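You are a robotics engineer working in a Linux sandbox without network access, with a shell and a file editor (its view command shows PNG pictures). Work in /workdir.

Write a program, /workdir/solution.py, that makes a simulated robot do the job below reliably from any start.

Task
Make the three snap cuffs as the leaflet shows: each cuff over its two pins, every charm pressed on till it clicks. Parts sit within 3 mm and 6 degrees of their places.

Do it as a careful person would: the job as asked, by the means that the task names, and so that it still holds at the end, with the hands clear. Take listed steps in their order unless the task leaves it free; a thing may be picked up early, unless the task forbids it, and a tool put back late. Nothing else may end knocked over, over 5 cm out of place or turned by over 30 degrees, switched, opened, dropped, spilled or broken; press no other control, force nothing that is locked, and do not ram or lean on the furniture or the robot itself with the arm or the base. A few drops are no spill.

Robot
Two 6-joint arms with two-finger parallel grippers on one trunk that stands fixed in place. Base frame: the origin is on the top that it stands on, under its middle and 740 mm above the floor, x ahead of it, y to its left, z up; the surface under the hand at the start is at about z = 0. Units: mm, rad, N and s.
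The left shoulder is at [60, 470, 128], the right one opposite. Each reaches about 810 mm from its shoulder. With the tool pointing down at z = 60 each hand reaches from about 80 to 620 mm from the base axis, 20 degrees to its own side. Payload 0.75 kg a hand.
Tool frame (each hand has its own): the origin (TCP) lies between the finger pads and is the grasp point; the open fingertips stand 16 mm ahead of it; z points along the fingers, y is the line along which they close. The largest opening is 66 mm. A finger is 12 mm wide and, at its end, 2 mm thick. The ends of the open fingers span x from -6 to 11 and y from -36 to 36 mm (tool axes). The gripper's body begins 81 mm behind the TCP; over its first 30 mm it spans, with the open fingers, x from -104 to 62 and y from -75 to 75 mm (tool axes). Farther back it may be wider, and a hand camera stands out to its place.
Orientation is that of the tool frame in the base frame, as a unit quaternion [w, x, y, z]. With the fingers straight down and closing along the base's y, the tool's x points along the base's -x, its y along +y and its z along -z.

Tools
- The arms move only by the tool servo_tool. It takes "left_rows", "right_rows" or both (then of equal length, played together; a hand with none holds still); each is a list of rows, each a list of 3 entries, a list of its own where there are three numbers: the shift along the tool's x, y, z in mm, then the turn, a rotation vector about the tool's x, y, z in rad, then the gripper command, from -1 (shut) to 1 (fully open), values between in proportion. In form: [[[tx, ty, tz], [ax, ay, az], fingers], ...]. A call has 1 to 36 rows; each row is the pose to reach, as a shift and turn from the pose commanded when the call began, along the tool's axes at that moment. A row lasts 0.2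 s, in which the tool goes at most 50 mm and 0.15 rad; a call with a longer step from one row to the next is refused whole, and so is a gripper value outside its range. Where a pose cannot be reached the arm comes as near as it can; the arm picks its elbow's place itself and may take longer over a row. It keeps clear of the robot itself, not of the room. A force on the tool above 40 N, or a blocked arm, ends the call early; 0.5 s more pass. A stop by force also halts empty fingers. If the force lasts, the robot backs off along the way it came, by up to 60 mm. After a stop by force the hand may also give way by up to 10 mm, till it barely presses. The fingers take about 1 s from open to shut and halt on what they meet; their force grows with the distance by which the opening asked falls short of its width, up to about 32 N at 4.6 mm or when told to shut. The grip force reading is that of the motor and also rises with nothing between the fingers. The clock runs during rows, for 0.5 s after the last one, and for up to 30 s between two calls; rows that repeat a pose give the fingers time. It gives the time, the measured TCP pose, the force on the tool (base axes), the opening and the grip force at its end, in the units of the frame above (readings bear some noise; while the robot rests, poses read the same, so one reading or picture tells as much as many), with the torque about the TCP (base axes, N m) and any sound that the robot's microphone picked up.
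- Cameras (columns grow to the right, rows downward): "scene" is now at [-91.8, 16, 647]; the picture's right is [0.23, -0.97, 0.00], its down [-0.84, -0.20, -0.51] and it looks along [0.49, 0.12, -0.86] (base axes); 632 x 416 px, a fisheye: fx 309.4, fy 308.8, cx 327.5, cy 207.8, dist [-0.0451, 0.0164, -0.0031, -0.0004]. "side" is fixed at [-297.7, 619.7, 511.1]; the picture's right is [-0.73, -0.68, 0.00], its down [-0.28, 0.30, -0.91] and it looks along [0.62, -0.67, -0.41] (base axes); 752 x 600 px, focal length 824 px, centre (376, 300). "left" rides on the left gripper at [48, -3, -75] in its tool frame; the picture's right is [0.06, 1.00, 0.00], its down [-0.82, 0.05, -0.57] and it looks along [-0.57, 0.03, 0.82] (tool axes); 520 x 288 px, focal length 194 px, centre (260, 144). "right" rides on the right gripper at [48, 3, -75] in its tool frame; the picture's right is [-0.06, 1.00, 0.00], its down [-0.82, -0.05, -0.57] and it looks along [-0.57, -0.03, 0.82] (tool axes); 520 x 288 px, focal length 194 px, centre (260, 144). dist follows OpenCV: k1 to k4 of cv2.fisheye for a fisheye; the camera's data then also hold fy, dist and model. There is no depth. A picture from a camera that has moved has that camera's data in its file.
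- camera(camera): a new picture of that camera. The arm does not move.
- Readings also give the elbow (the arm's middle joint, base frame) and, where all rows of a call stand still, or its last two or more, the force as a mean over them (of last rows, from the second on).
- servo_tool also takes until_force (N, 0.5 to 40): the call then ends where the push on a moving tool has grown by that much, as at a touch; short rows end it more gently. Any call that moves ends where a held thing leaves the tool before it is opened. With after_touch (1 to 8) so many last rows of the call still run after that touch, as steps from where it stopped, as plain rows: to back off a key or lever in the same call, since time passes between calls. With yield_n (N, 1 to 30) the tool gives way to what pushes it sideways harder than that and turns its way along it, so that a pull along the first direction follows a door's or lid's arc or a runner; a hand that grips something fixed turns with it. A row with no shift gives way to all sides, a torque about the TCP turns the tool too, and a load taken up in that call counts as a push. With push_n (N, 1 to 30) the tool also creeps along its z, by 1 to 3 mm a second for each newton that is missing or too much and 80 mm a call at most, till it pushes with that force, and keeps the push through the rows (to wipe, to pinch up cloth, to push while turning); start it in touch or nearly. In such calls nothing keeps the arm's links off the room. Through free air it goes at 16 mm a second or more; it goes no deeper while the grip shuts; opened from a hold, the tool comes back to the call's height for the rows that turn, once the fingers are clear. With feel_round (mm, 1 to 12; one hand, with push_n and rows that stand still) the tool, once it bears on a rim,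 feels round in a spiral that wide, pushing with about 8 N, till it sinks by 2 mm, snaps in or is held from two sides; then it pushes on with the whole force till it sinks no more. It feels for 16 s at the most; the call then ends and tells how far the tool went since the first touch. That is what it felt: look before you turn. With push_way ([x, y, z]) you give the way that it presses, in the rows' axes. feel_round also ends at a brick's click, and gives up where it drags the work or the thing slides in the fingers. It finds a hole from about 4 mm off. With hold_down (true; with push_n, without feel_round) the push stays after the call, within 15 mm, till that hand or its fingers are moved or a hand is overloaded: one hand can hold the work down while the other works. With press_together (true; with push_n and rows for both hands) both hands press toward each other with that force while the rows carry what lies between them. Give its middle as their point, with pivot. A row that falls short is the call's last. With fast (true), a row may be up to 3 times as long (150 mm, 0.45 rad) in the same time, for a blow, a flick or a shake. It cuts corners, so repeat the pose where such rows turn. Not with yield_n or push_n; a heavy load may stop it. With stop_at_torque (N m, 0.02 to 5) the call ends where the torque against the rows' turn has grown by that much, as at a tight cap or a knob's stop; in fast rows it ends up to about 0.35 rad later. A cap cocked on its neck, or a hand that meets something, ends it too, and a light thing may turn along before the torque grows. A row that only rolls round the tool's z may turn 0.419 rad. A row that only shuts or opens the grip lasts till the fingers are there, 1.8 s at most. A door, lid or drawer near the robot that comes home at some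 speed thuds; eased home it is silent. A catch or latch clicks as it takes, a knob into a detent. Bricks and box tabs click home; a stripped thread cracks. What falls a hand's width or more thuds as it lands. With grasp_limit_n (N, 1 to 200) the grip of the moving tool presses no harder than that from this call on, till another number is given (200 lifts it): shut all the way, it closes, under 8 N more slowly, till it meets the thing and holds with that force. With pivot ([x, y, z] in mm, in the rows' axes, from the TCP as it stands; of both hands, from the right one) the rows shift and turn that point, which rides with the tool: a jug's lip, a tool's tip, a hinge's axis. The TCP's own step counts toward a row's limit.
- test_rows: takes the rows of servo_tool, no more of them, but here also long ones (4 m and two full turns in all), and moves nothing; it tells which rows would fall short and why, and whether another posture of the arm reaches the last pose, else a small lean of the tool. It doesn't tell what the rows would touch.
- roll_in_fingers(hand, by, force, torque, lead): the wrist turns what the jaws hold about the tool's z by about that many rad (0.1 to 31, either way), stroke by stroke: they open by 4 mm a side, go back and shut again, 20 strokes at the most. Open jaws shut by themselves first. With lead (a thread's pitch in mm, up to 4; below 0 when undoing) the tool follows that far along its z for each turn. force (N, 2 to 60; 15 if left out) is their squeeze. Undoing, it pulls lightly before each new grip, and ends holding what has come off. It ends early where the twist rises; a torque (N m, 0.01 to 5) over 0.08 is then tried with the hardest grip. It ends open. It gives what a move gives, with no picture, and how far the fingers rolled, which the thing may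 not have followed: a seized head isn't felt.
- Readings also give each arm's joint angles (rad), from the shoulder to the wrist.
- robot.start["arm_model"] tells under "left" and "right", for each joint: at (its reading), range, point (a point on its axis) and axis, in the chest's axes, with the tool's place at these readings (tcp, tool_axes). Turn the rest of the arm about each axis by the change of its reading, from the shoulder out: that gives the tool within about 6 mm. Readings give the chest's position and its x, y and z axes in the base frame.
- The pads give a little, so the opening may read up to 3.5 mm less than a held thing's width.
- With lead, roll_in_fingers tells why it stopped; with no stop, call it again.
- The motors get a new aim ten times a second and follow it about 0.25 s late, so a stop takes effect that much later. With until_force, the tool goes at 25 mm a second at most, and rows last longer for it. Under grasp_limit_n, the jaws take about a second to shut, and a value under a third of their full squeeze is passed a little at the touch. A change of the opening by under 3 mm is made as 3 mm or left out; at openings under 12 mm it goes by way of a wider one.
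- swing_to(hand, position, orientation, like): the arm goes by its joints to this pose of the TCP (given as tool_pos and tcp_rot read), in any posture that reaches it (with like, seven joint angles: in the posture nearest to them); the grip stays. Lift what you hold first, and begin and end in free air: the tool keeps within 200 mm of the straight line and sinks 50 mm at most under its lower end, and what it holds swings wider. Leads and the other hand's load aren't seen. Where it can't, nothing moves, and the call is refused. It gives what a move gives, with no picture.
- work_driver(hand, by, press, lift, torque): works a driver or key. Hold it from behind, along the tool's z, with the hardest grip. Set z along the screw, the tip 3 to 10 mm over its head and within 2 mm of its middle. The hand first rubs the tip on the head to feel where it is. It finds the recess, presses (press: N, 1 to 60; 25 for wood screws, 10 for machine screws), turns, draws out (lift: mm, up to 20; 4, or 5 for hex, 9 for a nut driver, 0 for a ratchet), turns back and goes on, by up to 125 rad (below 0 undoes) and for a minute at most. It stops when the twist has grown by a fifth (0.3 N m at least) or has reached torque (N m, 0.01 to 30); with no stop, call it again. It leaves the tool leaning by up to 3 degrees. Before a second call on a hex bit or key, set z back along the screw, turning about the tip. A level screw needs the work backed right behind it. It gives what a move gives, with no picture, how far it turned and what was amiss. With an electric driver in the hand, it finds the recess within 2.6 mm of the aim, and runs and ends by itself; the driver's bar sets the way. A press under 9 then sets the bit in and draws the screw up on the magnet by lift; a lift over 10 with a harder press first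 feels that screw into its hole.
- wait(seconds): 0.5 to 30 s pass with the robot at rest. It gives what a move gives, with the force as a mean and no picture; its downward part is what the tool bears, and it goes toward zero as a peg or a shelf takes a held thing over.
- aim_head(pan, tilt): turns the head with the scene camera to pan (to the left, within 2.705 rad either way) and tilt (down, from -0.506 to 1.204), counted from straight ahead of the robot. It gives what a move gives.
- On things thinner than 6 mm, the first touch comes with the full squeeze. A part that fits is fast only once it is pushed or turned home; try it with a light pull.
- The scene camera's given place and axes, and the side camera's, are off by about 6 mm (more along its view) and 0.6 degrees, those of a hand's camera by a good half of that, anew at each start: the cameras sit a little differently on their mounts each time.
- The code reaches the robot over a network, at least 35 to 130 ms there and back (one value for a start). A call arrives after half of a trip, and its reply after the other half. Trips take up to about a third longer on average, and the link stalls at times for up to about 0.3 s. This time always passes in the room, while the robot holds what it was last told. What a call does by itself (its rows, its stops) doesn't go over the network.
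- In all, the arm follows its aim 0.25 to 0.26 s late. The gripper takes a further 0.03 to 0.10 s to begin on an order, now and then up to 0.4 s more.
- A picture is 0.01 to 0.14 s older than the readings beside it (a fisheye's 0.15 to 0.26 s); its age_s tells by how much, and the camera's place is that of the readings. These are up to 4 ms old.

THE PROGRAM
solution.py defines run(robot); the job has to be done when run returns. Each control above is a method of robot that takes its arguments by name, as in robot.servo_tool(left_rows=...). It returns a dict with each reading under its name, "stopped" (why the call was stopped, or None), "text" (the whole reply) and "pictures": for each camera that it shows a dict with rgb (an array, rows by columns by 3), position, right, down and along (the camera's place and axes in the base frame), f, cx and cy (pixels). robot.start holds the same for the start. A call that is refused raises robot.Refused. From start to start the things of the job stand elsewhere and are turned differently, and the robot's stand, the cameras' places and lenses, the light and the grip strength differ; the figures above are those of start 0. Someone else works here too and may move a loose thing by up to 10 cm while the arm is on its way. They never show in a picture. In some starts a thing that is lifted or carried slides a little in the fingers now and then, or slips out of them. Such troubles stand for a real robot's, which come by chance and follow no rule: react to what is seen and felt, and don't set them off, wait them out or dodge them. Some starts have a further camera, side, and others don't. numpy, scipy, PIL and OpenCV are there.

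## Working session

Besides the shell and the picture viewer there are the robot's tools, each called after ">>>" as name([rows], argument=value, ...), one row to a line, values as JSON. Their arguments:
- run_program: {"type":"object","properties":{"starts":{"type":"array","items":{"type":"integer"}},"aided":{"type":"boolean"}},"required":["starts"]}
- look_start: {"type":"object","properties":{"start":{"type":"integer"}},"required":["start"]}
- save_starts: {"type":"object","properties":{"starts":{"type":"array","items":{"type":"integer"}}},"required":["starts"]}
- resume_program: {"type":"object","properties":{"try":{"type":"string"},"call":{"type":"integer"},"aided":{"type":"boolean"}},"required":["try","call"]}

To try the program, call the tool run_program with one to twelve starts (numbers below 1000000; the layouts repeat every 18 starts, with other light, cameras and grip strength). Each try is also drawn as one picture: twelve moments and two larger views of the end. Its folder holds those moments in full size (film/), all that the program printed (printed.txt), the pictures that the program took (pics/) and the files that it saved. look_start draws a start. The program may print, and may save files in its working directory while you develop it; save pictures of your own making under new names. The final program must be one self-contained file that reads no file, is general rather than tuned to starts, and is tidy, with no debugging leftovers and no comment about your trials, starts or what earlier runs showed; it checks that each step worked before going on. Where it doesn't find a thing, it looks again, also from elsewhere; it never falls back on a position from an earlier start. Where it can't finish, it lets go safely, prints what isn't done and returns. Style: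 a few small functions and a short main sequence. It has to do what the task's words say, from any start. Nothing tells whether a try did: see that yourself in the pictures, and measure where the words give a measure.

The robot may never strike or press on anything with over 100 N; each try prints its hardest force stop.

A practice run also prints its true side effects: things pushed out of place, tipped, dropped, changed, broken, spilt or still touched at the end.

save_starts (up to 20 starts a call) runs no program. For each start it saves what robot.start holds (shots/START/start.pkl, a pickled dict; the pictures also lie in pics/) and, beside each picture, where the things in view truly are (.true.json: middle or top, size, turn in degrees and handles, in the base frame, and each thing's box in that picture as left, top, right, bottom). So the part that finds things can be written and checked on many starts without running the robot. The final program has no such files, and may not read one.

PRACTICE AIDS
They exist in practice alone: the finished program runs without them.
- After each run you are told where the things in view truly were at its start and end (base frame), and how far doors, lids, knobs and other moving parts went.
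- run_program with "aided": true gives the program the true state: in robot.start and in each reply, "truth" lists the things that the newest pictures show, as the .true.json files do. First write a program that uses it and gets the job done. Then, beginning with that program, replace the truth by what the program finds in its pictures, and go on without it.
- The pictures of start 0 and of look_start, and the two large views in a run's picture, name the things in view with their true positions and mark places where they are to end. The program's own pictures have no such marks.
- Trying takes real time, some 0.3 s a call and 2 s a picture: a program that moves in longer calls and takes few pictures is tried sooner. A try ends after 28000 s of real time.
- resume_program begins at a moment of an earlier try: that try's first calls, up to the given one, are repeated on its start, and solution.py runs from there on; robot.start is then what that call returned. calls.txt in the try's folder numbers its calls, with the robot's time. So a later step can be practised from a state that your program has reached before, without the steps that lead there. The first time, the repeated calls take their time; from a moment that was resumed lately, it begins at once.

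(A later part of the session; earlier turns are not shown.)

```bash
cd /workdir; cat src/h_charms.py src/i_main.py
```

```text
# ---------------------------------------------------------------- handling charms

SET_LEANS = (0, -12, -24)
WALL = np.array([0, 0, -3.5])
HOVER = pose([-3, 0, -26])


def measure_charm(table, hand, R, view, point):
    """Add views from two more sides to the one that shows a rim at the point; gives the charm, or None."""
    views, points = [view], [point]
    for shift in ([-4, 55, -42], [-4, -55, -42], [-40, 0, -42]):
        goal = pose(point, R) @ pose(shift)
        if len(views) < 3 and hand.fits(goal) and hand.travel(goal, height=0):
            view = hand.look()
            for seen in spot(view, point, 12)[:1]:
                views, points = views + [view], points + [seen[:3, 3]]
    frame, share = fit_rim(views, points, 8 if len(views) > 1 else 1)
    lowest = 31 if norm((frame[:3, 3] - table.socket)[:2]) < 4 else 5.5
    if frame[2, 2] > 0.97:
        frame = pose(frame[:3, 3])
    if share < (0.52 if len(views) > 1 else 0.66) or frame[2, 3] < lowest or not table.is_free(frame[:3, 3]) or has_hole(views, frame):
        return None
    if frame[2, 3] < 12.5:
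        frame[2, 3] = 9.5
    return Charm(frame, colour_of(views, frame), views)


def inspect(table, point, reach=22):
    """Look closely at a place; gives the charm that lies there, or None."""
    table.charms, charm = [other for other in table.charms if other.point is not point], None
    try:
        hand, yaw, lean = table.approach(point, LEANS, lambda R: [pose(point, R) @ pose([-4, 0, -45])])
    except Unreachable:
        return None
    view = hand.look()
    for seen in [T for T in spot(view, point, reach) if table.is_free(T[:3, 3])][:2]:
        charm = charm or measure_charm(table, hand, downward(yaw, lean), view, seen[:3, 3])
    for seen in [] if charm else spot_standing(view, point, reach)[:1]:
        charm = Charm(seen, "on edge", [view])
    if charm:
        table.charms = [other for other in table.charms if norm(other.point[:2] - charm.point[:2]) > 16] + [charm]
    else:
        table.blanks.append(point)
    return charm


def level_lean(axis):
    """The lean of the hand at which an axis, given in the hand's frame, stands upright."""
    return np.degrees(np.arctan2(axis[0], -axis[2]))


def grasp_pose(frame, R):
    return pose(apply(frame, WALL), R) @ pose([0, 0, 1.5])


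def close_on(hand, frame, R):
    """Lower the open fingers round a charm and grip it; gives its frame in the hand, or None."""
    view, on_edge = hand.look(), frame[2, 2] < 0.5
    seen = spot(view, frame[:3, 3], 6, standing if on_edge else lying, 0.25 if on_edge else 0.45)
    if not seen:
        hand.lift(20)
        raise Trouble("a charm is no longer where it was seen")
    if not on_edge:
        seen = [pose(fit_rim([view], [seen[0][:3, 3]], 0.3, 0.5 if frame[2, 2] < 1 else 0.02)[0][:3, 3], frame)]
    goal = grasp_pose(seen[0], R)
    hand.settle(goal @ pose([0, 0, -12]), 1)
    if hand.descend(goal) and norm(hand.settle(goal, 1, 1)) < 2.5:
        if 15.5 < hand.grip(0) < 21:
            held = inv(hand.pose()) @ pose(seen[0][:3, 3], frame)
            return shifted(held, [0, -apply(held, WALL)[1], 0])
        hand.grip(32)
    hand.lift(20)
    return None


def pick(table, charm, cost=lambda hand, lean: 0):
    """Grip a charm by its wall where the fingers have most room; gives the hand and the charm's frame in it."""
    wall, tried = apply(charm.frame, WALL), []

    def trouble(hand, yaw, lean):
        places, axis = finger_places(wall, yaw), downward(yaw, lean).T @ charm.frame[:3, 2]
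        blocked = (table.height(places) > wall[2] - 2).mean() + sum(abs(np.sin(np.radians(yaw - y))) < 0.3 for y in tried)
        askew = 8 * abs(axis[1]) + abs(level_lean(axis)) / 80 + 9 * (not -46.5 < level_lean(axis) < 39.5)
        return 5 * blocked + askew + crowding(charm.views, places) + cost(hand, lean)

    for _ in range(2):
        hand, yaw, lean = table.approach(wall, LEANS, lambda R: [grasp_pose(charm.frame, R) @ T for T in (HOVER, pose())], trouble)
        hand.grip(32)
        held = close_on(hand, charm.frame, downward(yaw, lean))
        if held is not None:
            table.charms.remove(charm)
            hand.lift(25)
            return hand, held
        tried.append(yaw)
    raise Ungrippable("a charm could not be gripped")


def holding(hand):
    if not 15 < hand.read("width") < 21:
        raise Trouble("a charm slipped out")


def set_down(hand, held, wall, R, width=30):
    """Lower the held charm until the middle of its wall is at the point, and open."""
    goal = pose(wall - R @ apply(held, WALL), R)
    hand.move(shifted(goal, UP * 8))
    hand.descend(shifted(goal, -UP * 1.5), 3)
    hand.move(hand.pose(), touching=True)
    hand.grip(width)


def stage(table, hand, held, leans=()):
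    """Put the held charm down flat on the bare table, where the hand can take the given leans too."""
    lean = np.clip(level_lean(held[:3, 2]), min(LEANS), max(LEANS))
    for place in table.bare_places(hand):
        def poses(R):
            yaw = np.degrees(np.arctan2(-R[0, 1], R[1, 1]))
            return [pose(place + 5 * UP, downward(yaw, other)) @ T for other in (lean, *leans) for T in (HOVER, pose())]

        try:
            _, yaw, _ = table.approach(place, [lean], poses, hands=[hand])
        except Unreachable:
            continue
        holding(hand)
        set_down(hand, held, place + 6 * UP, downward(yaw, lean))
        hand.lift(25)
        table.charms.append(Charm(pose(place + RIM * UP)))
        return table.charms[-1], yaw
    raise Unreachable("no room to put a charm down")


def quarter_turn(hand, held, R, height):
    """Raise the held charm, lean the hand to R and set it down again; gives the middle of its wall."""
    def wall():
        return np.r_[apply(hand.pose() @ held, WALL)[:2], height]

    place = wall()
    hand.lift(14)
    set_down(hand, held, place, R, 28)
    return wall()


def turn_over(table, charm):
    """Turn a charm by two quarter turns: grip it leaning forward, set it down leaning back. Gives its place."""
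    hand, held = pick(table, charm, lambda hand, lean: hand.sign)
    try:
        charm, yaw = stage(table, hand, held, (max(LEANS), min(LEANS)))
    except Unreachable:
        return stage(table, hand, held)[0].point
    forward, back = downward(yaw, max(LEANS)), downward(yaw, min(LEANS))
    hand.width = 32
    hand.move(grasp_pose(charm.frame, forward) @ HOVER)
    held = close_on(hand, charm.frame, forward)
    if held is not None:
        wall = quarter_turn(hand, held, back, RIM)
        hand.move(shifted(hand.pose(), UP * 3), pose(wall + 3 * UP, forward))
        if not spot(hand.look(), wall, 9):
            hand.settle(grasp_pose(pose(wall - WALL), forward), 1, 1)
            if hand.grip(0) > 15:
                quarter_turn(hand, inv(hand.pose()) @ pose(wall - WALL), back, 6)
        hand.grip(32)
        hand.lift(25)
    return charm.point


def candidates(table, colour):
    """Places where a charm of this colour may lie: those known, those of a new survey, then those seen from close by."""
    for again in (False, True):
        if again:
            table.survey()
        for charm in sorted(table.charms, key=lambda c: c.unlikeness(colour)):
            if charm in table.charms and charm.unlikeness(colour) < 0.6:
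                yield charm.point
    for piece, view in table.sweep():
        frames = [fit_rim([view], [T[:3, 3]], 1) for T in spot(view, piece, 22, lying, 0.5, 1.5)]
        frames = [T for T, share in frames if share > 0.6 and not has_hole([view], T) and colour_of([view], T) in (colour, "white", "upside down")]
        for T in frames + spot_standing(view, piece, 22, 1.5):
            if table.is_free(T[:3, 3]) and all(norm(T[:2, 3] - charm.point[:2]) > 15 for charm in table.charms if charm.colour):
                yield T[:3, 3]


def face_up(table, charm):
    """Lay a charm on its back if it lies otherwise; gives the charm as it then lies, or None."""
    for _ in range(4):
        if charm and charm.colour == "upside down":
            charm = inspect(table, turn_over(table, charm), 30)
        elif charm and charm.colour == "on edge":
            charm = inspect(table, stage(table, *pick(table, charm))[0].point, 30)
    return charm


def fetch(table, colour):
    """Find a charm of this colour and have it lie face up."""
    for point in candidates(table, colour):
        with contextlib.suppress(Ungrippable):
            charm = face_up(table, inspect(table, point))
            if charm and charm.colour == colour:
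                return charm
    raise Trouble(f"no {colour} charm was found")


def insert(table, hand, held, colour, index):
    """Put the held charm's stud into a socket, if that is empty, and press; tells whether it clicked."""
    cuff, places = seat(table.jig, colour), sockets(colour)[index:]

    def over(R, height):
        return pose(apply(cuff, [places[0], 0, 13.5 + height]) - R @ held[:3, 3], R)

    _, yaw, lean = table.approach(apply(cuff, [places[0], 0, 0]), [level_lean(held[:3, 2])],
                                  lambda R: [over(R, 0) @ pose([-12, 0, -30]), over(R, -3)], hands=[hand])
    holding(hand)
    hand.clicked = False
    view = hand.look()
    cuff, _ = find_rings(view, colour, cuff, [3, 3, 0.5, 0.003, 0.003, 0.01], 6, places)
    if not has_hole([view], cuff @ pose([places[0], 0, 7])):
        stage(table, hand, held)[0].colour = CUFFS[colour][1][index]
        return False
    hand.settle(over(downward(yaw, lean), 6), 0.5)
    hand.descend(over(downward(yaw, lean), -1), 2)
    hand.press(22, 3)
    hand.grip(30)
    hand.lift(30)
    return hand.clicked


def push_home(table, charm):
    """Press a charm that lies in its socket with the fingertips; tells whether it clicked."""
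    hand, yaw, lean = table.approach(charm.point, SET_LEANS, lambda R: [pose(charm.point, R) @ T for T in (HOVER, pose())],
                                     lambda hand, yaw, lean: abs(lean) / 15)
    hand.clicked = False
    hand.grip(32)
    rim, _ = fit_rim([hand.look()], [charm.point], 0.3, 0.02)
    top = pose(rim[:3, 3] - 9 * UP, downward(yaw, lean)) @ pose([0, 0, -12.5])
    hand.grip(4)
    hand.settle(shifted(top, UP * 5), 0.5)
    hand.descend(shifted(top, -UP), 2)
    hand.press(32, 5)
    hand.lift(30)
    hand.grip(32)
    return hand.clicked


def set_charm(table, colour, index):
    name, charm, pushed = CUFFS[colour][1][index], None, False
    socket = table.socket = apply(seat(table.jig, colour), [sockets(colour)[index], 0, 14.5])
    direct = [(hand, lean) for hand in table.hands for lean in SET_LEANS
              if hand.fits(pose(socket, downward(hand.bearing(socket), lean)) @ pose([-12, 0, -26]))]
    for _ in range(8):
        if not charm or (charm.colour != name and norm((charm.point - socket)[:2]) > 20):
            charm = fetch(table, name)
        ready = charm.colour == name and charm.frame[2, 2] == 1
        pushed = ready and not pushed and norm((charm.point - socket)[:2]) < 2.5
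        if pushed:
            done, place = push_home(table, Charm(pose(socket))), socket
        else:
            steady = ready and charm.point[2] < 10
            hand, held = pick(table, charm, lambda hand, lean: 1.5 * (steady and (hand, lean) not in direct))
            if steady and any(hand is other and abs(level_lean(held[:3, 2]) - lean) < 4 for other, lean in direct):
                done, place = insert(table, hand, held, colour, index), socket
            else:
                done, place = False, stage(table, hand, held)[0].point
        if done:
            table.charms = [other for other in table.charms if norm((other.point - socket)[:2]) > 12]
            return
        charm = inspect(table, place)
    raise Trouble(f"the {name} charm did not click")


def clear_jig(table):
    """Take the charms that lie on the jig to the bare table."""
    for patch in [charm for charm in table.charms if table.on_jig(charm.point, [12, 0]) and charm.doubt < 0.2]:
        charm = patch in table.charms and inspect(table, patch.point)
        if charm and table.on_jig(charm.point, 0) and charm.point[2] > 14:
            stage(table, *pick(table, charm))[0].colour = charm.colour


# ---------------------------------------------------------------- the job

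def prepare(table):
    if table.jig is None:
        table.survey()
    for hand in table.hands:
        table.hands[hand is table.hands[0]].park()
        if len(hand.sightings) < 3:
            calibrate(hand, table.jig)


def let_go(table):
    """Lower whatever a hand still holds until it rests, open, and take both hands out of the way."""
    for hand in table.hands:
        if hand.width == 0 and hand.read("width") > 10:
            for _ in range(30):
                if hand.pose()[2, 3] < 6 or hand.move(shifted(hand.pose(), -6 * UP), speed=3, touching=True)[2] < -4:
                    break
            hand.grip(hand.read("width") + 12)
            hand.lift(30)
        hand.park()


def persist(table, step, *arguments):
    """Do a step; after a mishap, let go, look at the table afresh and try again. Tells whether it was done."""
    for attempt, pan in enumerate((0, 0, 0.25, -0.25)):
        try:
            if attempt:
                let_go(table)
                table.survey(pan)
            step(table, *arguments)
            return True
        except (Trouble, table.robot.Refused) as trouble:
            print(f"Trouble: {trouble}")
    return False


def place_cuff(table, colour):
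    clear_jig(table)
    lay_cuff(table, colour)


def run(robot):
    table, undone = Table(robot), []
    ready = persist(table, prepare)
    for colour in sorted(CUFFS, key=lambda colour: norm(gap(table.jig, table.cuffs[colour])[:2]) if colour in table.cuffs else np.inf):
        if not (ready and persist(table, place_cuff, colour)):
            undone.append(f"the {colour} cuff")
    for colour, (_, names) in CUFFS.items():
        for index, name in enumerate(names):
            if not (colour in table.laid and persist(table, set_charm, colour, index)):
                undone.append(f"the {name} charm on the {colour} cuff")
    persist(table, let_go)
    print("Not done: " + ", ".join(undone) if undone else "All three cuffs are made.")
```

```bash
cd /workdir; cat src/a_base.py src/c_arm.py src/g_cuffs.py
```

```text
import contextlib
import itertools

import cv2
import numpy as np
from numpy.linalg import inv, norm
from scipy.optimize import least_squares
from scipy.spatial.transform import Rotation

# ---------------------------------------------------------------- geometry (mm, rad)

def rot(v):
    return Rotation.from_rotvec(v).as_matrix()


def rotvec(R):
    return Rotation.from_matrix(R[:3, :3]).as_rotvec()


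def unit(v):
    return np.asarray(v, float) / (norm(v, axis=-1, keepdims=True) + 1e-12)


def wrapped(angle):
    return (angle + np.pi) % (2 * np.pi) - np.pi


def pose(p=(0, 0, 0), R=np.eye(3)):
    T = np.eye(4)
    T[:3, :3], T[:3, 3] = R[:3, :3], p
    return T


def nudge(x):
    return pose(x[:3], rot(x[3:6]))


def apply(T, X):
    return np.asarray(X, float) @ T[:3, :3].T + T[:3, 3]


def shifted(T, d):
    return pose(T[:3, 3] + d, T)


def gap(A, B):
    """Shift and turn from pose A to pose B, in base axes."""
    return np.r_[B[:3, 3] - A[:3, 3], rotvec(B[:3, :3] @ A[:3, :3].T)]


def heading(T):
    return np.arctan2(T[1, 0], T[0, 0])


def downward(yaw, lean=0.0):
    """Fingers down, turned by yaw about the vertical and leaning toward the camera's side (degrees)."""
    return rot([0, 0, np.radians(yaw)]) @ rot([0, np.radians(lean), 0]) @ np.diag([-1.0, 1, -1])


UP = np.array([0, 0, 1.0])
TIP = pose([3, 0, 16])
JOINTS = [0, 1, 3, 4, 5, 6]


# ---------------------------------------------------------------- the arms

BODY = np.array([[x, side * y, z] for side in (1, 0, -1) for x, y, z in
                 ((-107, 22, -118), (-95, 22, -108), (59, 75, -97), (-30, 75, -97), (-35, 35, -216), (35, 35, -216))])


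class Trouble(Exception):
    """A step did not work."""


class Unreachable(Trouble):
    """No posture of the arm suits a place."""


class Ungrippable(Trouble):
    """The fingers did not close on a thing as they should."""


class Chain:
    """Kinematics of one arm, from its joint angles to the point between its fingertips."""

    # Errors: six joint offsets, the hand's turn on the wrist, two sags, the arm's place on the map.
    SIGMA = np.array([0.025, 0.015, 0.015, 0.06, 0.03, 0.06, 0.005, 0.005, 0.005, 0.01, 0.01, 12, 12, 0.015])
    SOFTNESS = np.array([3.5, 3.5, 3.5, 12, 12, 12]) * 1e-6  # rad per N mm

    def __init__(self, start, side):
        model, chest = start["arm_model"][side], np.array(start["chest position"])
        self.zero = np.array(model["at"])[JOINTS]
        self.low, self.high = (np.array(model["range"])[JOINTS] + [0.08, -0.08]).T
        self.high[0] = 1.335  # turned farther inward, the arm meets the robot's body
        self.low[4] = 0.4  # a straighter wrist spins its roll joints
        self.points, self.axes = np.array(model["point"])[JOINTS] + chest, unit(np.array(model["axis"])[JOINTS])
        self.tip = pose(model["tcp"] + chest, rot(rotvec(np.array(model["tool_axes"]).T))) @ TIP

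    def forward(self, q, errors=None):
        T, axes, points = np.eye(4), [], []
        if errors is not None:
            q = q + errors[:6] + np.r_[0, errors[9:11] * self.forward(q)[1][2, 1:3] / 500, 0, 0, 0]
            T = pose([errors[11], errors[12] - 300 * errors[13], 0], rot(errors[13] * UP))
        for axis, point, R in zip(self.axes, self.points, rot(self.axes * (q - self.zero)[:, None])):
            axes.append(T[:3, :3] @ axis)
            points.append(apply(T, point))
            T = T @ pose(point - R @ point, R)
        T = T @ self.tip if errors is None else T @ self.tip @ pose(R=rot(errors[6:9]))
        return T, np.vstack([np.cross(axes, T[:3, 3] - points).T, np.transpose(axes)])

    def wrist(self, T):
        return T[:3, 3] - 216 * T[:3, 2] - self.points[0]

    def solve(self, goal, errors=None):
        """Joint angles for a pose, or None if it is out of reach."""
        weight, wrist = np.array([1, 1, 1, 200, 200, 200]), self.wrist(goal)
        waist, way = np.arctan2(wrist[1], wrist[0]), np.sign(self.axes[0, 2])
        q = np.array([way * waist, 0.2, 1.4, 0, 1.4, way * wrapped(waist - np.arctan2(-goal[0, 1], goal[1, 1]))])
        for _ in range(30):
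            T, J = self.forward(q, errors)
            miss, J = gap(T, goal) * weight, J * weight[:, None]
            if norm(miss) < 0.03:
                return wrapped(q)
            step = np.linalg.solve(J.T @ J + 4 * np.eye(6), J.T @ miss)
            q = q + step * min(1, 0.4 / abs(step).max())
        return None


class Hand:
    """One arm. Poses are those of the point between its fingertips, on the map of the table."""

    def __init__(self, robot, side, table):
        self.robot, self.side, self.table, self.chain = robot, side, table, Chain(robot.start, side)
        self.sign = 1 if side == "left" else -1
        self.reply, self.width, self.clicked, self.parked = robot.start, 66.0, False, False
        self.errors, self.sightings = np.zeros(len(Chain.SIGMA)), []
        self.aim, self.doubt = self.read_pose(), 9.0
        self.mount = inv(self.aim) @ camera_pose(robot.start["pictures"][side])

    def read(self, name):
        return np.array(self.reply[f"{self.side}_{name}"])

    def joints(self):
        return self.read("joint angles")[JOINTS]

    def read_pose(self):
        w, x, y, z = self.read("tcp_rot")
        return pose(self.read("tool_pos"), Rotation.from_quat([x, y, z, w]).as_matrix()) @ TIP

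    def remainder(self):
        return inv(self.chain.forward(self.joints())[0]) @ self.read_pose()

    def pose(self):
        return self.chain.forward(self.joints(), self.errors)[0] @ self.remainder()

    def bearing(self, point):
        """The yaw, in degrees, at which the hand points away from its shoulder."""
        x, y, _ = point - self.chain.points[0]
        return np.degrees(np.arctan2(y, x))

    def look(self):
        view = View(self.listen(self.robot.camera(camera=self.side))["pictures"][self.side], self.pose() @ self.mount)
        for side in (1, -1):
            view.hide(apply(self.pose(), (FINGER_SHADOW + [0, self.read("width") / 2, 0]) * [1, side, 1]))
        view.free[250:] = 0
        return view

    def friction(self, q):
        """How far the aim must lie from each joint to hold it, and how much farther to move it."""
        reach = norm(self.chain.wrist(self.chain.forward(q)[0])[:2])
        return np.array([0, 0.0146 - 5.6e-5 * reach, 0, 0, 0, 0]), np.array([2.5, 7 + 0.029 * reach, 6, 2.5, 3.5, 3.5]) * 1e-3

    def rows(self, aims):
        steps = [TIP @ inv(self.aim) @ aim @ inv(TIP) for aim in aims]
        return [[T[:3, 3].tolist(), rotvec(T).tolist(), self.width / 33 - 1] for T in steps]

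    def listen(self, reply):
        self.clicked |= any(line.startswith("heard") and "snap" in line for line in reply.get("text", "").splitlines())
        return reply

    def send(self, aims):
        """Play the aims; tells whether all were played."""
        self.parked = False
        for i in range(0, len(aims), 36):
            self.reply = self.listen(self.robot.servo_tool(**{self.side + "_rows": self.rows(aims[i:i + 36])}))
            self.aim = aims[i:i + 36][-1]
            if self.reply["stopped"] or "out of reach" in self.reply["text"]:
                self.aim, self.doubt = self.chain.forward(self.joints() + self.friction(self.joints())[0])[0], 10.0
                return False
        return True

    def path(self, start, q0, q1, speed):
        """A straight way to the joint angles q1 that turns the hand as the joints do."""
        begin, end = self.chain.forward(q0)[0], self.chain.forward(q1)[0]
        count = int(max(norm(gap(start, end)[:3]) / speed, norm(gap(start, end)[3:]) / 0.1, norm(q1 - q0) / 0.11)) + 1
        return [pose(start[:3, 3] + t * gap(start, end)[:3], rot((1 - t) * gap(begin, start)[3:]) @ self.chain.forward(q0 + t * (q1 - q0))[0][:3, :3])
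                for t in np.arange(1, count + 1) / count]

    def joints_for(self, goal):
        q = self.chain.solve(goal @ inv(self.remainder()), self.errors)
        if q is None:
            raise Unreachable(f"the {self.side} hand cannot reach {goal[:3, 3].round()}")
        return q

    def move(self, *goals, speed=35, touching=False):
        """Go through the poses, with the joints' friction allowed for; gives the miss at the last."""
        if self.doubt > 9 and not touching:
            # After a stop the aim is uncertain; a short rise in free air shows where it lies.
            self.doubt = 9
            with contextlib.suppress(Unreachable):
                self.lift(15)
        aims, q, start = [self.aim], self.joints(), self.pose()
        for goal in goals:
            last, q = q, self.joints_for(goal)
            (rest, band), way = self.friction(q), np.clip((q - last) / 0.002, -1, 1)
            aims += self.path(aims[-1], last, q + rest + band * way, speed)
        if self.send(aims[1:] + aims[-1:] * 3 + [self.chain.forward(q + rest)[0]]) and not touching:
            # The commanded pose cannot be read, so each free move refines the estimate of it.
            self.doubt += 0.06 + (norm(gap(start, goals[-1])[:3]) / 300) ** 2
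            self.doubt /= 1 + self.doubt
            self.aim = self.chain.forward(q + rest + self.doubt * (self.joints() - q) * (abs(way) == 1))[0]
        elif not touching and "left the tool" in (self.reply["stopped"] or ""):
            raise Trouble(f"a thing slipped out of the {self.side} hand")
        return gap(self.pose(), goals[-1])

    def settle(self, goal, within=0.6, level=1.5, turn=0.02):
        """Repeat a move until the hand stands right across, in height and in yaw, or is blocked."""
        miss = gap(self.pose(), goal)
        for attempt in range(8):
            if (norm(miss[:2]) < within and abs(miss[2]) < level and abs(miss[5]) < turn) or (attempt > 1 and norm(miss[:3]) > 5):
                break
            self.move(shifted(goal, -UP * miss[2] * (abs(miss[2]) < 0.7 * level)))
            miss = gap(self.pose(), goal)
        return miss

    def descend(self, goal, speed=5):
        """Go gently down to a pose; tells whether nothing was in the way."""
        return self.move(goal, speed=speed, touching=True)[2] > -3.5

    def press(self, most, give):
        """Push straight down, ever harder, until it clicks or the hand has sunk by give; then ease off."""
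        q, height = self.chain.solve(self.aim), self.pose()[2, 3]
        per_newton = -Chain.SOFTNESS * self.chain.forward(self.joints())[1][2]
        for force in np.arange(2.5, 1.5 * most, 2.5):
            if self.clicked or not self.send([self.chain.forward(q + force * per_newton)[0]] * 2):
                break
            if self.read("force")[2] > most or self.pose()[2, 3] < height - give:
                break
        self.move(self.pose(), speed=10, touching=True)

    def grip(self, width):
        self.width = width
        self.send([self.aim] * 3)
        return float(self.read("width"))

    def lift(self, height, speed=15):
        self.move(shifted(self.pose(), UP * height), speed=speed)

    def fits(self, goal):
        """Whether the pose suits the joints and keeps the hand's body clear."""
        if norm(self.chain.wrist(goal)) > 590 or not self.table.clear(apply(goal, BODY)):
            return False
        q = self.chain.solve(goal, self.errors)
        return q is not None and (self.chain.low < q).all() and (q < self.chain.high).all()

    def in_reach(self, goals):
        """Whether the way through the poses is clear of the table's things and of the robot itself."""
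        aims, q, start = [self.aim], self.joints(), self.pose()
        for goal in goals:
            last, q = q, self.chain.solve(goal, self.errors)
            if q is None:
                return False
            between = [pose(start[:3, 3] + t * gap(start, goal)[:3], self.chain.forward(last + t * (q - last), self.errors)[0]) for t in (0.25, 0.5, 0.75)]
            if norm(q - last) > 0.5 and not all(self.table.clear(apply(T, BODY), -8) for T in between):
                return False
            aims, start = aims + self.path(aims[-1], last, q, 35)[::-3][::-1], goal
        return "every row is in reach" in self.listen(self.robot.test_rows(**{self.side + "_rows": self.rows(aims[1:][-36:])}))["text"]

    def travel(self, *goals, height=55):
        """Go up, across and down to the first pose, if all the poses can be reached."""
        up, down = ([shifted(T, UP * (height - T[2, 3]))] * int(T[2, 3] < height - 5) for T in (self.pose(), goals[0]))
        hub = [pose([280, 220 * self.sign, height + 20], T) for T in (self.pose(), goals[0])]
        for way in (up + down, up + hub + down):
            if self.in_reach(way + list(goals)):
                if norm(self.move(*way, goals[0])[:3]) > 20 or self.reply["stopped"]:
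                    raise Trouble(f"the {self.side} hand was stopped on its way")
                return True
        return False

    def park(self):
        goal = pose([300, 470 * self.sign, 260], downward(0))
        if not self.parked and not self.travel(goal, height=90):
            if norm(self.move(shifted(self.pose(), [20, 0, 40]), goal)[:3]) > 60:
                raise Trouble(f"the {self.side} hand could not get out of the way")
        self.parked = True


# ---------------------------------------------------------------- laying cuffs

def find_rings(view, colour, guess, sigma, search, places=None):
    """Pose of a cuff from its socket rings, and the share of their edges that agree."""
    points = np.concatenate([circle(x, 9, 7, 28) for x in (sockets(colour) if places is None else places)])
    return locate(view, tinted((points, RING_TINT[colour])), guess, sigma, search, halo=1)[::2]


def ends(T):
    return T, T @ pose(R=rot(UP * np.pi))


def reach_cuff(table, colour, by_ring):
    """Take a hand over a cuff; gives the hand, its grasp, and the cuff's poses here and on the pins."""
    if colour not in table.cuffs:
        raise Trouble(f"the {colour} cuff was not found")
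    options = itertools.product(table.hands[::-1], (0, -12, -24, 15), ends(table.cuffs[colour]), ends(seat(table.jig, colour)))
    for hand, lean, cuff, goal in options:
        grasp = pose([sockets(colour)[1], 0, 2.7], downward(90, lean)) if by_ring else pose(-2 * UP, downward(0, lean))
        hand.width = 32 if by_ring else 40
        outward = all(abs(wrapped(heading(T @ grasp) - np.radians(180 + hand.bearing(T[:3, 3])))) < 1.7 for T in (cuff, goal))
        if outward and hand.fits(goal @ grasp) and table.take(hand, [shifted(cuff @ grasp, UP * 55), cuff @ grasp]):
            return hand, grasp, cuff, goal
    raise Trouble(f"no hand reaches the {colour} cuff")


def pick_cuff(table, colour, by_ring):
    """Grip a cuff across its middle or, where it lies awry, by a socket ring; gives the hand and its poses in it and on the pins."""
    hand, grasp, cuff, goal = reach_cuff(table, colour, by_ring)
    for height, search in ((25, 24), (12, 8)):
        cuff, share = find_rings(hand.look(), colour, cuff, [10, 10, 8, *((0.3, 0.12) if by_ring else (0.01, 0.02)), 0.06], search)
        aim = shifted(cuff @ grasp, UP * max(0, 0.5 - (cuff @ grasp)[2, 3]))
        if share < 0.65 or not hand.fits(aim):
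            raise Ungrippable(f"the {colour} cuff is not where it was seen")
        hand.settle(shifted(aim, UP * height), 1.2)
    if not (hand.descend(aim) and (14 if by_ring else 19) < hand.grip(0) < 27):
        hand.grip(32 if by_ring else 40)
        raise Ungrippable(f"the {colour} cuff was not gripped")
    held = inv(hand.pose()) @ cuff
    hand.lift(45 - cuff[2, 3])
    return hand, held, goal


def lower_cuff(table, hand, colour, held, goal):
    """Line the held cuff up over its pins and lower it, feeling round for them if need be."""
    for x, y in ((0, 0), (0, 0), (1.3, 0), (-1.3, 0), (0, 1), (0, -1), (2.5, 0), (-2.5, 0), (1.3, 1), (-1.3, -1), (1.3, -1), (-1.3, 1)):
        hand.move(shifted(goal @ inv(held), UP * 16))
        if hand.read("width") < 14:
            raise Trouble(f"the {colour} cuff slipped out")
        cuff, share = find_rings(hand.look(), colour, hand.pose() @ held, [4, 1, 2, 0.02, 0.05, 0.02], 10)
        held = inv(hand.pose()) @ cuff if share > 0.6 else held
        aim = goal @ pose([x, y, 0]) @ inv(held)
        hand.settle(shifted(aim, UP * 11), 0.4, turn=0.003)
        if hand.descend(shifted(aim, UP * 2), 2):
            hand.descend(shifted(aim, -UP), 2)
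            break
    hand.move(hand.pose(), touching=True)


def lay_cuff(table, colour):
    try:
        hand, held, goal = pick_cuff(table, colour, False)
    except Ungrippable:
        hand, held, goal = pick_cuff(table, colour, True)
    beside = [shifted(goal @ inv(held), [x, 40 * hand.sign, 25]) for x in (-40, 0)]
    hand.move(beside[not hand.fits(beside[0])], speed=25)
    lower_cuff(table, hand, colour, held, goal)
    hand.grip(36)
    hand.lift(35)
    cuff, share = find_rings(hand.look(), colour, goal, [4, 4, 4, 0.01, 0.05, 0.04], 6)
    pins = [[-88, 0, 0], [88, 0, 0]]
    if share < 0.65 or (abs(apply(cuff, pins) - apply(goal, pins)) > [3, 3, 4.5]).any():
        raise Trouble(f"the {colour} cuff is not over its pins")
    table.laid.append(colour)
    table.cuffs[colour] = seat(table.jig, colour)
```

```bash
cd /workdir; cat src/e_charmvision.py src/d_calibrate.py; cat src/dbg.py | head -100; cat tr.sh sum.sh mk
```

```text
# ---------------------------------------------------------------- seeing charms
# A charm's frame lies in the middle of the bright face that it turns upward, with z out of that face.

RIM = 9.5
TILTS = [UP] + [rot(a * UP) @ rot([0, 0.5, 0]) @ UP for a in np.arange(8) * np.pi / 4]
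HUES = {"red": (2, -1, -1), "yellow": (1.1, 0.9, -2), "green": (-1.3, 2, -0.7), "teal": (-2, 1, 1), "purple": (0.3, -2, 1.7)}


def facing(point, axis):
    turn = np.cross(UP, axis)
    return pose(point, rot(unit(turn) * np.arctan2(norm(turn), axis[2])))


def lying(eye):
    """Axes and outlines of a charm that lies on a face."""
    return [(axis, apply(facing([0, 0, 0], axis), circle(0, RIM, 0, 24))) for axis in TILTS]


def standing(eye):
    """Axes and outlines of a charm that stands on its edge, as seen from the eye."""
    shapes = []
    for a in np.arctan2(eye[1], eye[0]) + np.radians(np.arange(-85, 90, 10)):
        axis = np.array([np.cos(a), np.sin(a), 0])
        ring, side = apply(facing([0, 0, 0], axis), circle(0, RIM, 0, 36)), RIM * unit(np.cross(eye, axis))
        arc = ring[unit(ring[:, 0]) @ unit(np.cross(axis, side)) > 0.4]
        ends = [line(p - axis, p - 5.5 * axis, 5) for p in (side, -side)]
        shapes.append((unit(axis + 0.12 * UP), np.concatenate([arc, arc - 6.5 * axis, *ends])))
    return shapes


def spot(view, point, reach, shapes=lying, least=0.58, step=1.0):
    """Frames of the charms within reach of a point, taken to be at its height; the nearest comes first."""
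    steps = np.arange(-reach, reach + 0.1, step)
    grid = np.stack(np.meshgrid(steps, steps, [0]), -1)[:, :, 0] + point
    axes, outlines = zip(*shapes(view.camera[:3, 3] - point))
    scores = [view.edginess(view.project(grid[..., None, :] + o[:, 0]), normals(view.project(o + point))).mean(-1) for o in outlines]
    score = cv2.GaussianBlur(np.max(scores, 0), (0, 0), 0.6 / step)
    peaks = (score == cv2.dilate(score, np.ones((int(21 / step),) * 2))) & (score > least)
    return sorted((facing(p, axes[i]) for p, i in zip(grid[peaks], np.argmax(scores, 0)[peaks])), key=lambda T: norm(T[:3, 3] - point))


def spot_standing(view, point, reach, step=1.0):
    """Frames of the charms that stand on their edges, with nothing but plain table around them."""
    def busy(T):
        around = view.project(circle(0, 21, 0, 40)[:, 0] + T[:3, 3])
        return np.percentile(sample(view.grain, around)[:, ::2].sum(1) * sample(view.free, around), 90) > 0.04 ** 2

    return [T for T in spot(view, np.r_[point[:2], RIM], reach, standing, 0.35, step) if not busy(T)]


def fit_rim(views, points, sigma_z, sigma_tilt=0.5):
    """Pose of a rim from views in which it was spotted at these points, and the share of edges that agree."""
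    ring, count = circle(0, 1, 0, 36), len(views)
    rays = [unit(p - view.camera[:3, 3]) for view, p in zip(views, points)]
    across = [np.eye(3) - np.outer(r, r) for r in rays] + [np.outer(UP, UP) / sigma_z ** 2]
    middle = np.linalg.solve(sum(across), sum(a @ p for a, p in zip(across, list(points) + [points[-1]])))
    sigma = np.r_[10, 10, sigma_z, sigma_tilt, sigma_tilt, 0.3, np.full(2 * count, 0.7)]

    def outline(x):
        rim = apply(pose(middle + x[:3], rot([x[3], x[4], 0])), ring * (RIM + x[5]))
        return np.concatenate([view.project(rim) + shift for view, shift in zip(views, x[6:].reshape(-1, 2))])

    def attempt(axis, tint):
        def measure(uv, normal, reach):
            parts = zip(views, np.split(uv, count), np.split(normal, count))
            return np.hstack([view.edges(p, n, np.tile(tint, (len(p), 1)), reach) for view, p, n in parts])

        x = np.r_[0, 0, 0, np.cross(UP, axis)[:2], 0, np.ravel([v.project(p) - v.project(middle) for v, p in zip(views, points)])]
        x, _, agree = fit(outline, measure, sigma, (3, 2, 1.5, 1.5), x)
        uv = outline(x)
        offset, weight = measure(uv[:, 0], normals(uv), 1.5)
        right_size = abs(x[5]) < 1
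        return right_size * ((weight / (1 + (offset / 0.5) ** 2)).mean() + 0.25 * (tint is BRIGHT)), x, right_size * agree.mean()

    axes = TILTS[:1] + TILTS[1::2] * (sigma_tilt > 0.1)
    _, x, share = max((attempt(axis, tint) for axis in axes for tint in (BRIGHT, COOL, DARK)), key=lambda a: a[0])
    return pose(middle + x[:3], rot([x[3], x[4], 0])), share


def patch(view, T, z, *radii):
    """Points on circles round a frame's axis, and their colours."""
    points = np.concatenate([circle(0, r, z, 16)[:, 0] for r in radii])
    return points, sample(view.image, view.project(apply(T, points)))[:, :3]


def has_hole(views, T):
    """Whether a face is that of an empty socket, with a darker or warmer middle."""
    steps = [patch(view, T, 0, 4.8)[1] - np.median(patch(view, T, 0, 0.5, 1, 1.5)[1], 0) for view in views]
    return np.median(np.percentile(np.dot(steps, [-1, 0, 2]), 12, axis=1)) > 0.5


def looks(view, T):
    """The hue of a dome's most vivid part against its rim, and how uneven its middle is, as it is where a stud shows."""
    rim = patch(view, T, 0, 8, 8.5)[1]
    colours = patch(view, T, 2, 2, 4, 5.5, 6.5)[1] - rim[np.argsort(rim.min(1))[-8:]].mean(0)
    hues = colours - colours.mean(1, keepdims=True)
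    points, colours = patch(view, T, 2, 1, 2, 3, 4, 5)
    uneven = colours.mean(1) - points @ np.linalg.lstsq(points, colours.mean(1), rcond=None)[0]
    return np.r_[hues[np.argsort(norm(hues, axis=1))[-16:]].mean(0), uneven.std()]


def colour_of(views, T):
    *hue, uneven = np.median([looks(view, T) for view in views], 0)
    if norm(hue) > (0.3 if uneven > 0.04 else 0.09):
        return max(HUES, key=lambda name: unit(HUES[name]) @ hue)
    return "upside down" if uneven > 0.04 else "white"


def crowding(views, places):
    """How unlike plain ground the two fingers' places look."""
    costs = []
    for view in views:
        uv = view.project(places)
        tones = toned(sample(view.image, uv)[..., :3])
        edges = sum(np.maximum(norm(np.diff(tones, axis=axis), axis=-1) - 0.04, 0).mean() for axis in (1, 2))
        if sample(view.free, uv).min() > 0.5:
            costs.append(10 * edges + max(norm(tones[0].mean((0, 1)) - tones[1].mean((0, 1))) - 0.15, 0))
    return np.mean(costs) if costs else 0.5


def finger_places(point, yaw):
    x, y = np.meshgrid(np.linspace(-6, 6, 9), np.linspace(12.5, 20, 6))
    return apply(pose(point, rot(np.radians(yaw) * UP)), [np.stack([x, side * y, 0 * x], -1) for side in (1, -1)])


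# ---------------------------------------------------------------- calibration

def calibrate_camera(hand):
    """Find where the camera sits on the hand, from the fingers' outlines at two openings."""
    views, fingers = [], []
    for width in (66, 24):
        finger = FINGER + [0, hand.grip(width) / 2, 0]
        fingers.append(np.concatenate([finger[:, ::-1], finger * [1, -1, 1]]))
        views.append(View(hand.look().picture, hand.mount))
    tint = np.tile(DARK, (len(fingers[0]), 1))

    def outline(x):
        uv = views[0].project(apply(hand.mount @ inv(hand.mount @ nudge(x)), np.concatenate(fingers)))
        return uv + x[6] * normals(uv)[:, None]

    def each(uv, normal):
        return zip(views, np.split(uv, 2), np.split(normal, 2))

    def score(x):
        uv = outline(x)
        return sum(np.minimum(view.contrast(p, n, tint), 0.15).sum() for view, p, n in each(uv[:, 0], normals(uv)))

    def measure(uv, normal, reach):
        return np.hstack([view.edges(p, n, tint, reach) for view, p, n in each(uv, normal)]) * [[1], [3]]

    across = np.arange(-7.5, 8, 1.5)
    x = max((np.r_[d, 0, 0, 0, 0] for d in itertools.product(across, across, range(-12, 13, 4))), key=score)
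    x, _, agree = fit(outline, measure, [3, 3, 5, 0.005, 0.005, 0.005, 0.4], (3, 2, 2, 2), x)
    if agree.mean() > 0.85:
        hand.mount = hand.mount @ nudge(x)
    return agree.mean() > 0.85


def learn(hand, jig, seen, information):
    """Refit the arm's errors, so that all sightings of the jig so far put it in its place."""
    noise = np.diag([0.4, 0.4, 0.4, 0.002, 0.002, 0.002]) ** 2
    weight = np.linalg.cholesky(inv(inv(information + 1e-4 * np.eye(6)) + noise)).T
    hand.sightings.append((hand.joints(), hand.remainder() @ inv(hand.pose()) @ seen, weight))

    def misses(x):
        return np.concatenate([x] + [w @ gap(np.eye(4), inv(jig) @ hand.chain.forward(q, x * Chain.SIGMA)[0] @ T) for q, T, w in hand.sightings])

    hand.errors = least_squares(misses, hand.errors / Chain.SIGMA, loss="soft_l1", f_scale=2, max_nfev=6).x * Chain.SIGMA


def calibrate(hand, jig):
    """Look at the jig from several sides to learn how far the arm truly is from its readings."""
    postures = ((-5, 110, 140, -90, 10), (30, 50, 110, -50, 10), (-10, 110, 75, -90, 0), (-45, 0, 120, 0, 30),
                (-35, -30, 75, 25, 10), (0, 20, 75, -60, -15), (20, 30, 110, -150, 20))
    mounted = False
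    for x, y, z, yaw, lean in postures:
        goal = jig @ pose([x, y * hand.sign, z], downward(yaw * hand.sign, lean))
        if not hand.fits(goal) or not hand.travel(goal, height=0):
            continue
        mounted = mounted or calibrate_camera(hand)
        if mounted:
            hand.grip(66) if hand.width < 66 else None
            seen, information, share = locate(hand.look(), jig_model(), jig, [15, 15, 15, 0.08, 0.08, 0.08], 12 if len(hand.sightings) > 1 else 30)
            if share > 0.6:
                learn(hand, jig, seen, information)
    if len(hand.sightings) < 3:
        raise Trouble(f"the {hand.side} hand could not be calibrated on the jig")


import pickle,traceback,time
np.set_printoptions(precision=1, suppress=True, linewidth=250)
DEG=np.array([1,1,1,57.3,57.3,57.3])
class D: calls=0;clock=0;depth=0;lines=[];looks=[];sends=[];truth={};table=None;tests=0;pic=0;short=[]
def log(*a):
    D.lines.append('%4d %5.0f '%(D.calls,D.clock)+'  '*D.depth+' '.join(fmt(x) for x in a))
def fmt(x):
    if isinstance(x,np.ndarray):
        if x.shape==(4,4): return 'T(%.1f %.1f %.1f y%.1f t%.0f)'%(*x[:3,3],np.degrees(heading(x)),np.degrees(np.arccos(min(1,abs(x[2,2])))))
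        return str(x) if x.size<9 else 'arr'
    if isinstance(x,float): return '%.2f'%x
    if isinstance(x,Charm): return 'Charm(%s %s n%d)'%(x.colour,fmt(x.frame),len(x.views))
    if isinstance(x,Hand): return x.side[0].upper()
    if isinstance(x,View): return 'v%d'%x.n
    if isinstance(x,Table) or callable(x): return ''
    if isinstance(x,(list,tuple)): return '['+' '.join(fmt(y) for y in x[:6])+']'
    return str(x)
class Proxy:
    def __init__(s,r): s.r=r;s.start=r.start;s.Refused=r.Refused
    def __getattr__(s,n):
        def f(**k):
            D.calls+=1;r=getattr(s.r,n)(**k);D.clock=r.get('clock',D.clock)
            if n=='test_rows':
                D.tests+=1
                if 'every row is in' not in r['text']: log('test',r['text'][:110].replace('\n',' '))
                return r
            for l in r.get('text','').split('\n'):
                if l.startswith('heard') or 'out of reach' in l: log('>>',l[:120])
            if r.get('stopped'): log('>> STOP',r['stopped'][:150])
            if r.get('truth'): D.truth=r['truth']
            if n=='camera': D.pic=D.calls
            return r
        return f
def traced(f,name,pre=True,post=None):
    def g(*a,**k):
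        if pre: log(name,*a)
        D.depth+=1
        try: r=f(*a,**k)
        except Exception as e: D.depth-=1;log(name,'!!',repr(e));raise
        D.depth-=1
        if post: log(name,'->',*post(r,*a))
        elif r is not None: log(name,*(() if pre else a),'->',r)
        return r
    return g
_init=View.__init__
def init_(s,*a): _init(s,*a);s.n=D.pic
View.__init__=init_
_look=Hand.look
def look_(s):
    v=_look(s);D.looks.append(dict(n=v.n,side=s.side,camera=v.camera,pose=s.pose(),free=np.packbits(v.free>0),truth=D.truth,pic={k:x for k,x in v.picture.items() if k!='rgb'},width=float(s.read('width'))));return v
Hand.look=look_
_send=Hand.send
def send_(s,aims):
    r=_send(s,aims);D.sends.append(dict(n=D.calls,side=s.side,aim=s.aim,r={k:v for k,v in s.reply.items() if k not in('pictures','text','truth')},pose=s.pose(),width=s.width));return r
Hand.send=send_
def near(p):
    t=[x for x in D.truth if 'snap charm' in x['name']]
    if not t: return ''
    x=min(t,key=lambda x:norm(np.array(x['centre'][:2])-p[:2]));return 'TRUE %s %s t%s'%(x['name'].split()[0],x['centre'],x['tilt'])
def wrap():
    G=globals()
    for n in 'calibrate reach_cuff pick_cuff lower_cuff lay_cuff pick stage turn_over fetch insert set_charm clear_jig let_go quarter_turn close_on set_down push_home'.split():
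        if n in G: G[n]=traced(G[n],n)
    G['inspect']=traced(inspect,'inspect',post=lambda r,t,p,*a:(r,near(p)))
    G['find_rings']=traced(find_rings,'rings',False,lambda r,v,c,g,*a:(v,c,r[0],gap(g,r[0])*DEG,float(r[1])))
    G['fit_rim']=traced(fit_rim,'rim',False,lambda r,v,p,*a:(v,r[0],r[0][:3,3]-p[0],float(r[1])))
    G['spot']=traced(spot,'spot',False,lambda r,v,p,*a:(v,[x[:3,3]-p for x in r],*[x.__name__ for x in a if callable(x)]))
    Hand.press=traced(Hand.press,'press',False,lambda r,h,*a:(h.clicked,' '.join('%.1f:%.0f'%(s['pose'][2,3],s['r'][h.side+'_force'][2]) for s in D.sends[D.mark-1:]),'dxy',gap(D.sends[D.mark-1]['pose'],D.sends[-2]['pose'])*DEG))
    _p=Hand.press
    def p_(s,*a): D.mark=len(D.sends);return _p(s,*a)
    Hand.press=p_
    G['learn']=traced(learn,'learn',False,lambda r,h,j,s,i:(gap(j,s)*DEG,))
    Table.approach=traced(Table.approach,'approach',False,lambda r,*a:(r[0],'yaw %.0f (%.0f) lean %.0f'%(r[1],r[1]-r[0].bearing(a[1]),r[2])))
    Table.survey=traced(Table.survey,'survey',False,lambda r,t,*a:(t.scene,t.jig,' '.join('(%d,%d,%.1f)'%(*c.point[:2],c.doubt) for c in t.charms)))
    Hand.settle=traced(Hand.settle,'settle',False,lambda r,*a:(r*DEG,))
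    Hand.grip=traced(Hand.grip,'grip',False,lambda r,h,w:(w,r))
    Hand.park=traced(Hand.park,'park',False)
    _move=Hand.move
    def move_(s,*g,**k):
        r=_move(s,*g,**k)
        if k.get('touching') or norm(r[:3])>4: log('move',g[-1],'miss',r*DEG,'F',s.read('force'))
        return r
    Hand.move=move_
    _ti=Table.__init__
    def ti(s,r): _ti(s,r);D.table=s
    Table.__init__=ti
_run=run
def run(robot):
    wrap();t0=time.process_time()
    try: (globals().get('trial') or _run)(Proxy(robot))
    except Exception: log(traceback.format_exc());print(traceback.format_exc()[-600:])
    finally:
        open('trace.txt','w').write('\n'.join(D.lines)+'\n');t=D.table
        pickle.dump(dict(looks=D.looks,sends=D.sends,jig=t.jig,leaflet=t.leaflet,start={k:v for k,v in robot.start.items() if k!='pictures'},hands={h.side:(h.errors,h.mount) for h in t.hands}),open('log.pkl','wb'))
        print('calls',D.calls,'tests',D.tests,'clock',D.clock,'cpu %.0f'%(time.process_time()-t0),'snaps',sum('heard' in l and 'snap' in l for l in D.lines))
#!/bin/bash
# tr.sh run from to
awk -v a=$2 -v b=$3 '$1>=a && $1<=b' /workdir/runs/$1/trace.txt | grep -v -E "^ *[0-9]+ +[0-9]+ +test " | sed -E -e 's/^ *([0-9]+) +[0-9]+ +/\1 /' -e 's/  +/ /g' -e 's/ y-?0\.0//g' -e 's/ F \[.*//' -e 's/ arr//g'| grep -v -E "${4:-XXXX}" | cut -c1-${5:-140}
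#!/bin/bash
for r in /workdir/runs/$1_*; do t=$r/trace.txt; echo "${r##*/}: insF $(grep -c 'insert -> False' $t) pushF $(grep -c 'push_home -> False' $t) none $(grep -c 'inspect -> None' $t) surv $(grep -c 'survey ->' $t) turn $(grep -c 'turn_over  Charm' $t) stage $(grep -c 'stage -> ' $t) missgrip $(grep -c 'close_on -> None' $t) oor $(grep -c 'out of reach,' $t) stop $(grep -c STOP $t); $(grep -h heard $t | grep -v snap | awk '{print $1,$5,$6,$7}' | tr '\n' ';')"; done
#!/bin/bash
cd /workdir; cat src/[a-i]_*.py src/dbg.py "$@" > solution.py; python -m py_compile solution.py
```

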